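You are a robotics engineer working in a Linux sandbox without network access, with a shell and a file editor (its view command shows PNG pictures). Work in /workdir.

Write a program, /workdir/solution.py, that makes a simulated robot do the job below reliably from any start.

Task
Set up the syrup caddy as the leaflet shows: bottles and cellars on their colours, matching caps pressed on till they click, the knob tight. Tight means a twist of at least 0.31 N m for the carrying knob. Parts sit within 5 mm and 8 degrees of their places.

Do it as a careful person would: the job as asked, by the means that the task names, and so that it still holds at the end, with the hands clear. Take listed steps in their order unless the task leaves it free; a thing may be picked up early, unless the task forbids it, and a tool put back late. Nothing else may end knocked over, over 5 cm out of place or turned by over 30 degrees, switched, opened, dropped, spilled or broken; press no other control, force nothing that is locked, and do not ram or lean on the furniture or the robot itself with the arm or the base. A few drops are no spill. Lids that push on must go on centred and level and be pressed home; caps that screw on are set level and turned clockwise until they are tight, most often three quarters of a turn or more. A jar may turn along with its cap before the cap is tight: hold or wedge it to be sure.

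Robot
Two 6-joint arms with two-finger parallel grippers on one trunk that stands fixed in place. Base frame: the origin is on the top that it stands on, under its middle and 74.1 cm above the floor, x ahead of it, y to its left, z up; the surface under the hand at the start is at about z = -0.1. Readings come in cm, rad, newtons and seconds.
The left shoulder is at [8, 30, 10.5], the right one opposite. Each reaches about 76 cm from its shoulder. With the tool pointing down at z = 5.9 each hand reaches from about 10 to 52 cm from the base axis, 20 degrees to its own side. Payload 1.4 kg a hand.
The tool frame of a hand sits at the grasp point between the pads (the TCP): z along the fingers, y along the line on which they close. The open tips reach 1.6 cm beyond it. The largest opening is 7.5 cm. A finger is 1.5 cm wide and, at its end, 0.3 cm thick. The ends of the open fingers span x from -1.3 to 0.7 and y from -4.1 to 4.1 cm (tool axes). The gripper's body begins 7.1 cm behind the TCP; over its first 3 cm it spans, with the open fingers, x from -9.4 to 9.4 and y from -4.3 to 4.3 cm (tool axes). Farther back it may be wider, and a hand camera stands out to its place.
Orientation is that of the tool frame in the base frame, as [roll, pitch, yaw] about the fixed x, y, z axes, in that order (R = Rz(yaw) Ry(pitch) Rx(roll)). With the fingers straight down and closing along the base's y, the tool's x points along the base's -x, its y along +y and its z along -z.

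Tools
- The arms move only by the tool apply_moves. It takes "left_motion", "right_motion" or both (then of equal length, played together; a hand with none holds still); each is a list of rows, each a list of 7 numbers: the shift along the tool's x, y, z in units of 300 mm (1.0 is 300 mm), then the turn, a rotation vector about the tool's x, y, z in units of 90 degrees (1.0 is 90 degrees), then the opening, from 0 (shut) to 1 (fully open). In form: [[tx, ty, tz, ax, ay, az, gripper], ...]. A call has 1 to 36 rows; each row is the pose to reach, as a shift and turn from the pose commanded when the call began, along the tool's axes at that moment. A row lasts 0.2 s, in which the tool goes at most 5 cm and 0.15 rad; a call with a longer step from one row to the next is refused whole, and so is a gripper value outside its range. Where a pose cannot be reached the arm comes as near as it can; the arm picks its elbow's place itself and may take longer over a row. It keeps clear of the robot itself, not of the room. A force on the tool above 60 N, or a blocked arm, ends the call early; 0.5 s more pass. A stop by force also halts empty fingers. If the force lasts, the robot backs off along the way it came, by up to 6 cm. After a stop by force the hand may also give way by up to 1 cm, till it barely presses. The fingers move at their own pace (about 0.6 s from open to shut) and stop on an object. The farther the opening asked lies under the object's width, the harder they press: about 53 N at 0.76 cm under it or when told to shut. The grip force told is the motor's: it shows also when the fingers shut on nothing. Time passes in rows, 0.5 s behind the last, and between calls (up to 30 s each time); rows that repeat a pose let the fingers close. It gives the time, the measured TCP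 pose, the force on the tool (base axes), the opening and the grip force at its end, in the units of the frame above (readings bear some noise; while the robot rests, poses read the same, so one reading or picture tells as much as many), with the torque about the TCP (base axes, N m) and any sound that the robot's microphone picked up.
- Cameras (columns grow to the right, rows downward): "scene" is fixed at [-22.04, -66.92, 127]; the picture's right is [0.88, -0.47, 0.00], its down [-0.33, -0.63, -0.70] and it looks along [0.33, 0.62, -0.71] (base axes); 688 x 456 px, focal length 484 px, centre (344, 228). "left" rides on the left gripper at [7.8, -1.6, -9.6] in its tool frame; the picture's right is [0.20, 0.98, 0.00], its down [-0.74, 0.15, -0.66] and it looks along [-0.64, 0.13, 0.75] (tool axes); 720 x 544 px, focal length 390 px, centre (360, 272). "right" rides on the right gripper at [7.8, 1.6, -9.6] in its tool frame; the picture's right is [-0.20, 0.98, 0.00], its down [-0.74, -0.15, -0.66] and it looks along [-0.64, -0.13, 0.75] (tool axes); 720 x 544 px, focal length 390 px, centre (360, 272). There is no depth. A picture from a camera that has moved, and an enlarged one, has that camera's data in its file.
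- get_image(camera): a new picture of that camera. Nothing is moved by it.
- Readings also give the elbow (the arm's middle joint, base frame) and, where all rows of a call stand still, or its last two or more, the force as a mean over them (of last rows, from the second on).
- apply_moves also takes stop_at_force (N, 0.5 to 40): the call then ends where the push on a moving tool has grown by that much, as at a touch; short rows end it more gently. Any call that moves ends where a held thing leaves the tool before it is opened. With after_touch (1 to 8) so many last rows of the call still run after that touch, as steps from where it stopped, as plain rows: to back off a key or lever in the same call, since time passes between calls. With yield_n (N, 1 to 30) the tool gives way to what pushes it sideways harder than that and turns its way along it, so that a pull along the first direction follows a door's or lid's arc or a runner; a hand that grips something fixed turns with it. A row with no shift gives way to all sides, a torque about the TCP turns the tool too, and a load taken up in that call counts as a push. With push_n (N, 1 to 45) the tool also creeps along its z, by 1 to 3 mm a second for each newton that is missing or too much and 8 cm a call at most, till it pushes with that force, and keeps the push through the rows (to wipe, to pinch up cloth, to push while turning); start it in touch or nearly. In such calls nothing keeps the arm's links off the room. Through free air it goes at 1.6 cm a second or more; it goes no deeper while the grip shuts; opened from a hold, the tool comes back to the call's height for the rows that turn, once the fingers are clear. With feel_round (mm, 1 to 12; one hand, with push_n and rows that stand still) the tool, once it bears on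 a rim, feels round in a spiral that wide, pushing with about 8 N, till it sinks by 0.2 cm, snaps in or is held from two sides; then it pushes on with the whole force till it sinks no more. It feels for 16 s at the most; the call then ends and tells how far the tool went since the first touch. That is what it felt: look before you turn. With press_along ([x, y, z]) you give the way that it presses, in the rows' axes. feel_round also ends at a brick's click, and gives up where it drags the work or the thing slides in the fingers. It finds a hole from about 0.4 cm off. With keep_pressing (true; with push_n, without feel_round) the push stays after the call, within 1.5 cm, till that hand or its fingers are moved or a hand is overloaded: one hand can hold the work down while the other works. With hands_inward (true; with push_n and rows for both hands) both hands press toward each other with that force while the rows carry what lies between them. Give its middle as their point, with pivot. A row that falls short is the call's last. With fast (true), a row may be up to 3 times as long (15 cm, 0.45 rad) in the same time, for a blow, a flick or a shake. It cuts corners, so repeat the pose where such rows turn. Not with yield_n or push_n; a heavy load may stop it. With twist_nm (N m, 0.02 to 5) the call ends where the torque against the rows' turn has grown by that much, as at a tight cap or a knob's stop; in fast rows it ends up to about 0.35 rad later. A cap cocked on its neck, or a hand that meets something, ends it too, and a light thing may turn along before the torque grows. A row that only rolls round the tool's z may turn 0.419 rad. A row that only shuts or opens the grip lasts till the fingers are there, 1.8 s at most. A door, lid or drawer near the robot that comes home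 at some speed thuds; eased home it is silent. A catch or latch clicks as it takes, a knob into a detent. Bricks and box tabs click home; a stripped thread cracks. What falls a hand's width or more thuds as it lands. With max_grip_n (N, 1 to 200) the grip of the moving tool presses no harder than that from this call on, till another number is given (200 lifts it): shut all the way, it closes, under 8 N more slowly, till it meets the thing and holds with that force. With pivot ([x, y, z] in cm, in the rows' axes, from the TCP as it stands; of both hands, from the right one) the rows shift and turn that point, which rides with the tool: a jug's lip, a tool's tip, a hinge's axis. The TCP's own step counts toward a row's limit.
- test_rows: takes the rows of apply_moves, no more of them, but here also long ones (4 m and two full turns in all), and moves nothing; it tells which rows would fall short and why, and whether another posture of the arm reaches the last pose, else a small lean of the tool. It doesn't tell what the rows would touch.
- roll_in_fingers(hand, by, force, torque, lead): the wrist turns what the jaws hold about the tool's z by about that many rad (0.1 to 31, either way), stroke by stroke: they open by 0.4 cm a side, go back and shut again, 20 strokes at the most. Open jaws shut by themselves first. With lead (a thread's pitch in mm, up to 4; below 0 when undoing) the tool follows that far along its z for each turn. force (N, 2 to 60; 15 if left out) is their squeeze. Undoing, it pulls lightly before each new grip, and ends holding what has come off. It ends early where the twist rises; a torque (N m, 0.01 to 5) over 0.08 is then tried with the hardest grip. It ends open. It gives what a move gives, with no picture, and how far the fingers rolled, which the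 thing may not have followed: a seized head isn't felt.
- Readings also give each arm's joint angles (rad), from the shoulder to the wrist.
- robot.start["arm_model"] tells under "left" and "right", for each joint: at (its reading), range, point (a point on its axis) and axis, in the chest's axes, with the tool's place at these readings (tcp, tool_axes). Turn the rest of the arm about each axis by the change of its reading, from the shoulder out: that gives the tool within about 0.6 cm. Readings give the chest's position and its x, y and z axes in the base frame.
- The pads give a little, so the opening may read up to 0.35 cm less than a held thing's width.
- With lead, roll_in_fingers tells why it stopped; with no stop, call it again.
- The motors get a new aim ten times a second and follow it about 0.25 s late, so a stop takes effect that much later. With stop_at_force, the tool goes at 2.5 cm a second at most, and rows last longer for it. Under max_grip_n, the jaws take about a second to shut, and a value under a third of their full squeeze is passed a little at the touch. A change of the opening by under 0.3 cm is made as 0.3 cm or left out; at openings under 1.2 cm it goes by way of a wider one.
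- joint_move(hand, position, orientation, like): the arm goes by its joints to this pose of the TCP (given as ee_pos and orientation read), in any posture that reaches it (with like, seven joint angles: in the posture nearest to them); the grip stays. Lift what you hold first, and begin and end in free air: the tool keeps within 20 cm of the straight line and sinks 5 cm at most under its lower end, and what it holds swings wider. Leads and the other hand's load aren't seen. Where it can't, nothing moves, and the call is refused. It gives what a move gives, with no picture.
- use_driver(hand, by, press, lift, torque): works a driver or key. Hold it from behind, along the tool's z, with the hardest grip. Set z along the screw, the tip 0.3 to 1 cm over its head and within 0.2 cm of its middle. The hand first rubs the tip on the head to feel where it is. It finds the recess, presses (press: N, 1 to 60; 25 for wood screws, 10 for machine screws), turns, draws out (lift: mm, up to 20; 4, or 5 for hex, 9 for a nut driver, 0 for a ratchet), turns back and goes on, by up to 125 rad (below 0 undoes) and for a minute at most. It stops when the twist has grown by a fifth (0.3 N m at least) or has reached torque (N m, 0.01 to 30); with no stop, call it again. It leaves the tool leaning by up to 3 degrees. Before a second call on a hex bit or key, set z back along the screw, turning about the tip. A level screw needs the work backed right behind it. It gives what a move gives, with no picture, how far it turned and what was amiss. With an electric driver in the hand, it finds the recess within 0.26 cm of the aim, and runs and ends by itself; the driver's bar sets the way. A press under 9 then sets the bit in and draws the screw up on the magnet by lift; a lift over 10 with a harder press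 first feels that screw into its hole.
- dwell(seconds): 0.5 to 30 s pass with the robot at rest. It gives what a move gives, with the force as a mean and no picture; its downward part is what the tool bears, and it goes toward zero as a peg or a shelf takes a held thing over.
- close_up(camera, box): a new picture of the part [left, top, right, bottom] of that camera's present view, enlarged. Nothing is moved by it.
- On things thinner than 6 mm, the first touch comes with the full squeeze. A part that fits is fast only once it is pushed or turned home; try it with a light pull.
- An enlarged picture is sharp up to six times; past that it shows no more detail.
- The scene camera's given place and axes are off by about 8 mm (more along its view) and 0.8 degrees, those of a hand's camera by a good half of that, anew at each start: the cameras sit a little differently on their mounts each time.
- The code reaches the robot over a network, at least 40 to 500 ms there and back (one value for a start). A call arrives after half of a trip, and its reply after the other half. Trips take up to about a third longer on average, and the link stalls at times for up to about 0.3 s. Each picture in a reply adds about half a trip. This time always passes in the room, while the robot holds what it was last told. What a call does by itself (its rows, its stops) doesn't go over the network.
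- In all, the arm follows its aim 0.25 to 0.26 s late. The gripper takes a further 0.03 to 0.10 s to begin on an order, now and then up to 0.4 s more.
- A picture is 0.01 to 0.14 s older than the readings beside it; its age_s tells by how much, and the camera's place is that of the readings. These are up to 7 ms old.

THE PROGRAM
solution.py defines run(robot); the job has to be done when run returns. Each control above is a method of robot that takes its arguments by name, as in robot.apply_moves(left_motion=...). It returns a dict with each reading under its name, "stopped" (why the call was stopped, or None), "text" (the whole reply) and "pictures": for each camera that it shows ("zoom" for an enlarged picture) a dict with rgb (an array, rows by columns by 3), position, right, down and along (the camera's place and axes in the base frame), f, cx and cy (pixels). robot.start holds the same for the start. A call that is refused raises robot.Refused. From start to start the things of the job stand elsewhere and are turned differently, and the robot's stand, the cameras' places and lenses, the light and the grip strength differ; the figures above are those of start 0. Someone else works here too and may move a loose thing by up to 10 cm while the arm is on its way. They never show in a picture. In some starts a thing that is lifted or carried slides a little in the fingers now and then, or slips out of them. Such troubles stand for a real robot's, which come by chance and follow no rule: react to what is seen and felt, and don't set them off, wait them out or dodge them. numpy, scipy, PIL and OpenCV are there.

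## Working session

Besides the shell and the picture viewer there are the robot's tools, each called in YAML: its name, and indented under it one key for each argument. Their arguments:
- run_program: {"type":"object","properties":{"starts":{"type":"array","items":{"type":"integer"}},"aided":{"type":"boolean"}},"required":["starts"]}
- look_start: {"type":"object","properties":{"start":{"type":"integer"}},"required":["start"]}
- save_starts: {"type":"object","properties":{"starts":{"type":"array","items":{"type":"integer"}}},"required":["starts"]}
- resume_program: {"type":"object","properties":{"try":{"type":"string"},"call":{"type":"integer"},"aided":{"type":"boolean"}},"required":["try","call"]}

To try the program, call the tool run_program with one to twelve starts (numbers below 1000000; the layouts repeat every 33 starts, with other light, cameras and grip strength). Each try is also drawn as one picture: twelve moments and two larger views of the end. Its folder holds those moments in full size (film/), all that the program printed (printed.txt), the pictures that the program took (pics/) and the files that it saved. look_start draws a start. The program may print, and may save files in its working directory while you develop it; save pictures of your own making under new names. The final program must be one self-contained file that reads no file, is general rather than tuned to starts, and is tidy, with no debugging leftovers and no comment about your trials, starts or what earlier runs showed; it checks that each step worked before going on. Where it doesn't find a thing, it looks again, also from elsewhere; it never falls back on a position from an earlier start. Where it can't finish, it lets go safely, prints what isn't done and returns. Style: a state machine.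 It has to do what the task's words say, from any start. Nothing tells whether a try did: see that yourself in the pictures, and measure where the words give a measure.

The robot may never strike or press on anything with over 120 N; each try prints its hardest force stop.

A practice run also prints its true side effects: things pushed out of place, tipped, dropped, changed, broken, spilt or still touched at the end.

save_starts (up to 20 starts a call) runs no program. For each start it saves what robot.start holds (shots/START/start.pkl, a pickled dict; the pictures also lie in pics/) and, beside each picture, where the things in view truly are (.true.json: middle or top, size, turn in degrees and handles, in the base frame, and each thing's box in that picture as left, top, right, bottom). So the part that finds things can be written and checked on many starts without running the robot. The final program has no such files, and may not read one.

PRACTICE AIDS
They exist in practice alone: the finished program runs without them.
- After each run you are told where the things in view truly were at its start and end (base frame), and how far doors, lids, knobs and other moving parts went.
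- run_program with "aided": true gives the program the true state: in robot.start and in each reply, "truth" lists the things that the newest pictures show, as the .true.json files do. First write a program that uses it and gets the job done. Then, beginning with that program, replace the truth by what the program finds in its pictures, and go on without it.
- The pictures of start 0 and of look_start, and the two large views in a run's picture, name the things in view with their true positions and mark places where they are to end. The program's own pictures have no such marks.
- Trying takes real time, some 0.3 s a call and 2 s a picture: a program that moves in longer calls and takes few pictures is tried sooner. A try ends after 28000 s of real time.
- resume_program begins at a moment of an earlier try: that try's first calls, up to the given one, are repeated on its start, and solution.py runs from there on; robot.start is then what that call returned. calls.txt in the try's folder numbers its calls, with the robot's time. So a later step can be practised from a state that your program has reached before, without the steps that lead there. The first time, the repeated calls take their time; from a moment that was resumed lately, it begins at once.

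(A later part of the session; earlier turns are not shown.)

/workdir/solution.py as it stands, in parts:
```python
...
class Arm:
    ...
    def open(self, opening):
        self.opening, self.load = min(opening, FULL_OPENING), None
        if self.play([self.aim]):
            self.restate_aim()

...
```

View /tmp/o/m71.png

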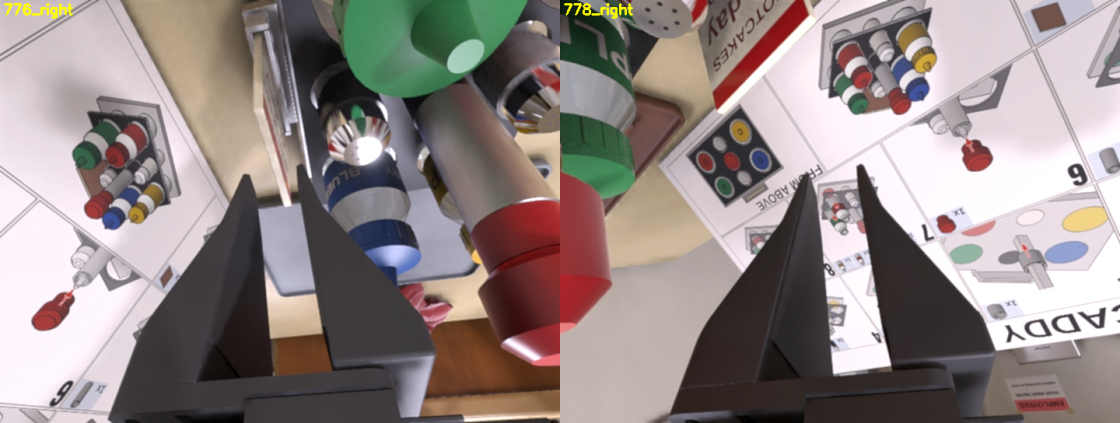

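run_program:
  starts: [360,371,382,400,1001]
  aided: false

```text
start 360: the program ran to its end; ended at 1132 s after 648 calls; force stops 0; side effects: none; picture: runs/072_start360/film.png
truly, at the start (base frame, cm): syrup caddy base middle [30.2, -1.1, 6.4], turned 84.0 degrees; maple syrup bottle middle [45.5, 14.7, 4.4], turned -94.0 degrees; cherry syrup bottle middle [46.5, 28.6, 4.4], turned -94.0 degrees; blueberry syrup bottle middle [46.0, 21.6, 4.4], turned -94.0 degrees; apple syrup bottle middle [40.0, 25.6, 4.4], turned -94.0 degrees; small salt cellar middle [25.4, 23.2, 3.3], turned 26.0 degrees; small pepper cellar middle [24.6, 15.2, 3.3], turned -82.0 degrees; guide plate middle [40.3, -27.1, 2.1], turned -94.0 degrees; short spacer middle [27.5, -19.8, 0.9], turned -107.0 degrees; hotcake sign middle [22.7, -30.3, 3.3], turned -94.0 degrees; yellow pour cap middle [39.5, 31.1, 1.2], turned -6.0 degrees; red pour cap middle [33.5, 15.5, 1.2], turned -94.0 degrees; blue pour cap middle [33.1, 23.4, 1.2], turned 178.0 degrees; green pour cap middle [39.7, 18.1, 1.2], turned -94.0 degrees; carrying knob middle [22.4, -19.7, 1.5], turned -106.0 degrees; grey drying tray middle [37.0, 22.3, -0.3], turned -94.0 degrees
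truly, at the end (base frame, cm): syrup caddy base middle [30.2, -1.2, 6.4], turned 84.0 degrees; maple syrup bottle middle [33.3, -7.4, 5.2], turned -123.0 degrees; cherry syrup bottle middle [34.6, 4.3, 5.2], turned -2.0 degrees; blueberry syrup bottle middle [27.2, -6.7, 5.2], turned -124.0 degrees; apple syrup bottle middle [28.4, 5.2, 5.2], turned -158.0 degrees; small salt cellar middle [34.8, -1.6, 4.1], turned 65.0 degrees; small pepper cellar middle [27.0, -0.7, 4.1], turned 167.0 degrees; guide plate middle [31.0, -1.2, 4.5], turned -96.0 degrees; long spacer middle [30.9, -1.2, 9.2], turned -7.0 degrees; hotcake sign middle [23.3, -0.4, 4.1], turned -96.0 degrees; yellow pour cap middle [33.3, -7.4, 10.4], turned 19.0 degrees; red pour cap middle [34.6, 4.3, 10.4], turned -10.0 degrees; blue pour cap middle [27.2, -6.7, 10.4], turned 97.0 degrees; green pour cap middle [28.4, 5.2, 10.4], turned -145.0 degrees; carrying knob middle [31.0, -1.3, 14.2], turned -174.0 degrees; teal t-shirt middle [23.7, -51.1, 1.3], its own corners (two of the hem, then the upper outer ends) [[21.7, -45.9, -0.5], [24.2, -51.6, -0.7], [17.3, -53.9, -0.7], [35.5, -47.6, -0.7]], the middle of its top edge [26.8, -55.9, -0.7], 22% lying open
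The knob is tight: 0.52 N m.
insert: the sign jams on its way in
The caddy is set up.

start 371: the program ran to its end; ended at 1508 s after 679 calls; force stops 0; side effects: none; picture: runs/072_start371/film.png
truly, at the start (base frame, cm): syrup caddy base middle [37.8, 9.6, 6.9], turned 20.0 degrees; maple syrup bottle middle [44.0, 26.9, 4.9], turned -82.0 degrees; cherry syrup bottle middle [42.0, 40.8, 4.9], turned -82.0 degrees; blueberry syrup bottle middle [44.6, 34.3, 4.9], turned 95.0 degrees; apple syrup bottle middle [36.3, 36.4, 4.9], turned -82.0 degrees; small salt cellar middle [23.6, 35.1, 3.8], turned -82.0 degrees; small pepper cellar middle [24.8, 27.2, 3.8], turned -82.0 degrees; guide plate middle [47.9, -15.0, 2.6], turned -82.0 degrees; short spacer middle [37.9, -15.6, 1.4], turned 48.0 degrees; long spacer middle [29.3, -13.1, 3.1], turned -95.0 degrees; hotcake sign middle [31.4, -21.9, 3.8], turned -82.0 degrees; yellow pour cap middle [30.1, 39.0, 1.7], turned -82.0 degrees; red pour cap middle [26.2, 22.1, 1.7], turned 107.0 degrees; blue pour cap middle [31.1, 32.1, 1.7], turned -82.0 degrees; green pour cap middle [32.8, 26.0, 1.7], turned 18.0 degrees; carrying knob middle [37.7, -23.0, 2.0], turned -82.0 degrees
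truly, at the end (base frame, cm): syrup caddy base middle [37.5, 9.3, 6.9], turned 18.0 degrees; maple syrup bottle middle [32.9, 4.0, 5.7], turned 176.0 degrees; cherry syrup bottle middle [44.4, 7.4, 5.7], turned -148.0 degrees; blueberry syrup bottle middle [30.9, 9.7, 5.7], turned 46.0 degrees; apple syrup bottle middle [42.4, 13.3, 5.7], turned -96.0 degrees; small salt cellar middle [38.9, 4.9, 4.6], turned -161.0 degrees; small pepper cellar middle [36.4, 12.5, 4.6], turned -155.0 degrees; guide plate middle [37.7, 8.6, 5.1], turned 17.0 degrees; long spacer middle [37.7, 8.6, 9.7], turned -111.0 degrees; hotcake sign middle [35.3, 15.9, 4.6], turned -162.0 degrees; yellow pour cap middle [32.9, 4.0, 10.9], turned -120.0 degrees; red pour cap middle [44.4, 7.4, 10.9], turned -168.0 degrees; blue pour cap middle [30.9, 9.7, 10.9], turned -101.0 degrees; green pour cap middle [42.4, 13.3, 10.9], turned 43.0 degrees; carrying knob middle [37.7, 8.6, 14.7], turned -22.0 degrees; teal t-shirt middle [36.9, -42.0, 1.9], its own corners (two of the hem, then the upper outer ends) [[33.9, -37.3, 0.0], [37.5, -42.3, -0.1], [31.2, -46.1, -0.2], [47.6, -36.0, -0.2]], the middle of its top edge [41.0, -46.0, -0.1], 22% lying open
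The knob is tight: 0.63 N m.
The caddy is set up.

start 382: the program ran to its end; ended at 1230 s after 669 calls; force stops 0; side effects: none; picture: runs/072_start382/film.png
truly, at the start (base frame, cm): syrup caddy base middle [36.6, -2.2, 6.4], turned 178.0 degrees; maple syrup bottle middle [48.3, 14.2, 4.3], turned -96.0 degrees; cherry syrup bottle middle [49.8, 28.2, 4.3], turned -96.0 degrees; blueberry syrup bottle middle [49.1, 21.2, 4.3], turned -96.0 degrees; apple syrup bottle middle [43.2, 25.3, 4.3], turned -96.0 degrees; small salt cellar middle [30.0, 24.6, 3.2], turned 92.0 degrees; small pepper cellar middle [28.6, 15.5, 3.2], turned 29.0 degrees; guide plate middle [41.7, -27.3, 2.0], turned -96.0 degrees; short spacer middle [30.2, -22.3, 0.8], turned -110.0 degrees; long spacer middle [24.6, -22.7, 2.6], turned 112.0 degrees; hotcake sign middle [24.0, -29.9, 3.3], turned -96.0 degrees; yellow pour cap middle [36.4, 30.6, 1.2], turned 165.0 degrees; red pour cap middle [39.4, 13.0, 1.2], turned 79.0 degrees; blue pour cap middle [37.1, 22.5, 1.2], turned -96.0 degrees; green pour cap middle [42.7, 17.9, 1.2], turned -96.0 degrees; carrying knob middle [27.7, -33.4, 1.5], turned 173.0 degrees
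truly, at the end (base frame, cm): syrup caddy base middle [36.1, -2.2, 6.4], turned 178.0 degrees; maple syrup bottle middle [42.1, 1.7, 5.1], turned 113.0 degrees; cherry syrup bottle middle [30.1, 1.8, 5.1], turned -148.0 degrees; blueberry syrup bottle middle [42.1, -4.5, 5.1], turned -102.0 degrees; apple syrup bottle middle [30.1, -4.1, 5.1], turned 143.0 degrees; small salt cellar middle [36.4, 2.5, 4.0], turned 22.0 degrees; small pepper cellar middle [35.9, -5.5, 4.0], turned 43.0 degrees; guide plate middle [36.1, -1.4, 4.5], turned -2.0 degrees; long spacer middle [36.1, -1.4, 9.1], turned 81.0 degrees; hotcake sign middle [35.9, -9.1, 4.1], turned 178.0 degrees; yellow pour cap middle [42.1, 1.7, 10.4], turned -130.0 degrees; red pour cap middle [30.1, 1.8, 10.4], turned 122.0 degrees; blue pour cap middle [42.1, -4.5, 10.4], turned -121.0 degrees; green pour cap middle [30.1, -4.1, 10.4], turned 171.0 degrees; carrying knob middle [36.2, -1.3, 14.1], turned -107.0 degrees; teal t-shirt middle [24.3, -50.8, 1.3], its own corners (two of the hem, then the upper outer ends) [[22.5, -45.5, -0.6], [24.9, -51.2, -0.7], [17.8, -53.4, -0.8], [36.2, -47.6, -0.7]], the middle of its top edge [27.3, -55.7, -0.7], 22% lying open
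The knob is tight: 0.54 N m.
The caddy is set up.

start 400: the program ran to its end; ended at 1180 s after 642 calls; force stops 0; side effects: none; picture: runs/072_start400/film.png
truly, at the start (base frame, cm): syrup caddy base middle [26.3, -12.2, 7.1], turned -176.0 degrees; maple syrup bottle middle [39.9, 9.4, 5.0], turned -82.0 degrees; cherry syrup bottle middle [39.7, 22.6, 5.0], turned -79.0 degrees; blueberry syrup bottle middle [38.9, 16.3, 5.0], turned -82.0 degrees; apple syrup bottle middle [32.2, 18.9, 5.0], turned -82.0 degrees; small salt cellar middle [20.7, 20.9, 3.9], turned 113.0 degrees; small pepper cellar middle [22.5, 8.7, 3.9], turned -63.0 degrees; guide plate middle [43.4, -32.5, 2.7], turned -82.0 degrees; long spacer middle [33.6, -29.6, 3.3], turned -102.0 degrees; hotcake sign middle [26.9, -39.4, 4.0], turned -82.0 degrees; yellow pour cap middle [26.1, 21.6, 1.9], turned -82.0 degrees; red pour cap middle [28.0, 7.7, 1.9], turned -82.0 degrees; blue pour cap middle [27.0, 14.7, 1.9], turned -82.0 degrees; green pour cap middle [33.5, 11.5, 1.9], turned -82.0 degrees; carrying knob middle [30.8, -40.5, 2.2], turned -3.0 degrees; brown drying tray middle [36.7, -33.5, 0.6], turned -82.0 degrees
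truly, at the end (base frame, cm): syrup caddy base middle [26.9, -12.3, 7.1], turned -177.0 degrees; maple syrup bottle middle [32.7, -8.2, 5.8], turned -95.0 degrees; cherry syrup bottle middle [20.8, -8.9, 5.8], turned -106.0 degrees; blueberry syrup bottle middle [33.0, -14.3, 5.8], turned -48.0 degrees; apple syrup bottle middle [21.0, -15.0, 5.8], turned -117.0 degrees; small salt cellar middle [26.6, -7.3, 4.7], turned 42.0 degrees; small pepper cellar middle [27.2, -15.5, 4.7], turned -47.0 degrees; guide plate middle [26.9, -11.5, 5.2], turned 3.0 degrees; short spacer middle [26.9, -11.5, 2.3], turned -77.0 degrees; long spacer middle [26.8, -11.5, 9.8], turned -84.0 degrees; hotcake sign middle [27.3, -19.2, 4.8], turned 3.0 degrees; yellow pour cap middle [32.7, -8.2, 11.1], turned -147.0 degrees; red pour cap middle [20.8, -8.9, 11.1], turned -26.0 degrees; blue pour cap middle [33.0, -14.3, 11.1], turned -162.0 degrees; green pour cap middle [21.0, -15.0, 11.1], turned -102.0 degrees; carrying knob middle [26.9, -11.5, 14.8], turned 41.0 degrees
The knob is tight: 0.51 N m.
The caddy is set up.

start 1001: the program ran to its end; ended at 1165 s after 656 calls; force stops 0; side effects: none; picture: runs/072_start1001/film.png
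truly, at the start (base frame, cm): syrup caddy base middle [30.1, 7.7, 6.9], turned -89.0 degrees; maple syrup bottle middle [45.2, 24.4, 4.9], turned -87.0 degrees; cherry syrup bottle middle [45.8, 39.8, 4.9], turned 137.0 degrees; blueberry syrup bottle middle [47.0, 32.0, 4.9], turned 6.0 degrees; apple syrup bottle middle [38.3, 34.5, 4.9], turned -87.0 degrees; small salt cellar middle [25.6, 34.3, 3.8], turned -87.0 degrees; small pepper cellar middle [24.7, 24.4, 3.8], turned 8.0 degrees; guide plate middle [45.1, -19.1, 2.6], turned -87.0 degrees; short spacer middle [34.1, -21.4, 1.4], turned -146.0 degrees; long spacer middle [26.8, -14.5, 3.1], turned -99.0 degrees; hotcake sign middle [28.1, -24.6, 3.8], turned -87.0 degrees; yellow pour cap middle [25.2, 39.5, 1.7], turned 120.0 degrees; red pour cap middle [33.2, 23.7, 1.7], turned -87.0 degrees; blue pour cap middle [32.8, 30.7, 1.7], turned -87.0 degrees; green pour cap middle [39.0, 27.0, 1.7], turned -87.0 degrees; carrying knob middle [33.6, -12.1, 2.0], turned 88.0 degrees
truly, at the end (base frame, cm): syrup caddy base middle [30.0, 8.3, 6.9], turned -92.0 degrees; maple syrup bottle middle [26.2, 14.6, 5.7], turned -118.0 degrees; cherry syrup bottle middle [25.9, 2.6, 5.7], turned 29.0 degrees; blueberry syrup bottle middle [32.5, 14.2, 5.7], turned -26.0 degrees; apple syrup bottle middle [32.1, 2.4, 5.7], turned -140.0 degrees; small salt cellar middle [25.2, 8.3, 4.6], turned 113.0 degrees; small pepper cellar middle [33.2, 8.4, 4.6], turned 64.0 degrees; guide plate middle [29.2, 8.4, 5.1], turned -91.0 degrees; long spacer middle [29.2, 8.3, 9.7], turned -41.0 degrees; hotcake sign middle [36.9, 8.1, 4.6], turned 88.0 degrees; yellow pour cap middle [26.2, 14.6, 10.9], turned -68.0 degrees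; red pour cap middle [25.9, 2.6, 10.9], turned 15.0 degrees; blue pour cap middle [32.5, 14.2, 10.9], turned -66.0 degrees; green pour cap middle [32.1, 2.4, 10.9], turned -117.0 degrees; carrying knob middle [29.2, 8.4, 14.7], turned 115.0 degrees; teal t-shirt middle [31.9, -43.6, 1.9], its own corners (two of the hem, then the upper outer ends) [[29.3, -38.7, 0.0], [32.5, -44.0, -0.2], [25.9, -47.2, -0.2], [43.2, -38.6, -0.2]], the middle of its top edge [35.7, -48.0, -0.1], 22% lying open
The knob is tight: 0.52 N m.
The caddy is set up.
```

```bash
cd /workdir/dev; cat measure.py; python measure.py <<E
360 30.2 -1.2 84 33.3 -7.4 34.6 4.3 27.2 -6.7 28.4 5.2 34.8 -1.6 27.0 -0.7 23.3 -0.4
371 37.5 9.3 18 32.9 4.0 44.4 7.4 30.9 9.7 42.4 13.3 38.9 4.9 36.4 12.5 35.3 15.9
382 36.1 -2.2 178 42.1 1.7 30.1 1.8 42.1 -4.5 30.1 -4.1 36.4 2.5 35.9 -5.5 35.9 -9.1
400 26.9 -12.3 -177 32.7 -8.2 20.8 -8.9 33.0 -14.3 21.0 -15.0 26.6 -7.3 27.2 -15.5 27.3 -19.2
1001 30.0 8.3 -92 26.2 14.6 25.9 2.6 32.5 14.2 32.1 2.4 25.2 8.3 33.2 8.4 36.9 8.1
E
```

```text
"""measure.py: stdin lines 'start cx cy yaw | yellow red blue green salt pepper sign(x y each)'"""
import sys,numpy as np
S=[(-6,-3.1),(6,-3.1),(-6,3.1),(6,3.1),(0,-4),(0,4),(0,7.7)]; N='yellow red blue green salt pepper sign'.split()
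for l in sys.stdin:
    v=np.array(l.split(),float); a=np.radians(v[3]); R=np.array([[np.cos(a),-np.sin(a)],[np.sin(a),np.cos(a)]]); c=v[1:3]-R@(0,.8)
    print(int(v[0]),*['%s %.2f'%(n,np.linalg.norm(p-c-R@s)) for n,s,p in zip(N,S,v[4:].reshape(-1,2))])
360 yellow 0.23 red 0.12 blue 0.24 green 0.24 salt 0.20 pepper 0.17 sign 0.09
371 yellow 0.28 red 0.05 blue 0.19 green 0.10 salt 0.18 pepper 0.19 sign 0.08
382 yellow 0.25 red 0.18 blue 0.22 green 0.20 salt 0.16 pepper 0.13 sign 0.04
400 yellow 0.11 red 0.20 blue 0.02 green 0.09 salt 0.21 pepper 0.13 sign 0.04
1001 yellow 0.20 red 0.16 blue 0.02 green 0.18 salt 0.17 pepper 0.21 sign 0.04
```

```bash
cd /workdir; cmp solution.py /tmp/solution_final_071.py && echo same; wc solution.py; ls -d runs/07*; for d in runs/071_* runs/072_*; do cmp solution.py $d/solution.py && echo "$d same"; done; python -c "import ast;ast.parse(open('solution.py').read());print('ok')"; grep -n -E "open\(|truth|pickle|imwrite|\.save\(" solution.py
```

```text
same
  2485  15934 132699 solution.py
runs/070_start32
runs/071_start311
runs/071_start312
runs/071_start322
runs/071_start328
runs/071_start329
runs/072_start1001
runs/072_start360
runs/072_start371
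runs/072_start382
runs/072_start400
runs/071_start311 same
runs/071_start312 same
runs/071_start322 same
runs/071_start328 same
runs/071_start329 same
runs/072_start1001 same
runs/072_start360 same
runs/072_start371 same
runs/072_start382 same
runs/072_start400 same
ok
1448:    def open(self, opening):
2309:        self.arm.open(self.grasp.width + SLACK)
2390:            arm.open(self.grasp.width + SLACK)
2392:            arm.open(2.2)
2404:        arm.open(self.grasp.width + SLACK)
```

```bash
cd /workdir; for d in runs/071_* runs/072_*; do echo "== $d"; cat $d/printed.txt | tail -25; done; ls runs/072_start360 | head -20
```

```text
== runs/071_start311
The knob is tight: 0.59 N m.
The caddy is set up.
== runs/071_start312
The knob is tight: 0.52 N m.
The caddy is set up.
== runs/071_start322
pick: stopped in row 7 (right hand): the held thing left the tool; the commanded pose is now the measured one
pick: stopped in row 7 (left hand): the held thing left the tool; the commanded pose is now the measured one
The knob is tight: 0.53 N m.
The caddy is set up.
== runs/071_start328
The knob is tight: 0.52 N m.
pick: things are not where they were
insert: the sign does not go in
The caddy is set up.
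== runs/071_start329
The knob is tight: 0.55 N m.
pick: things are not where they were
The caddy is set up.
== runs/072_start1001
The knob is tight: 0.52 N m.
The caddy is set up.
== runs/072_start360
The knob is tight: 0.52 N m.
insert: the sign jams on its way in
The caddy is set up.
== runs/072_start371
The knob is tight: 0.63 N m.
The caddy is set up.
== runs/072_start382
The knob is tight: 0.54 N m.
The caddy is set up.
== runs/072_start400
The knob is tight: 0.51 N m.
The caddy is set up.
calls.txt
film
film.png
pics
printed.txt
solution.py
```

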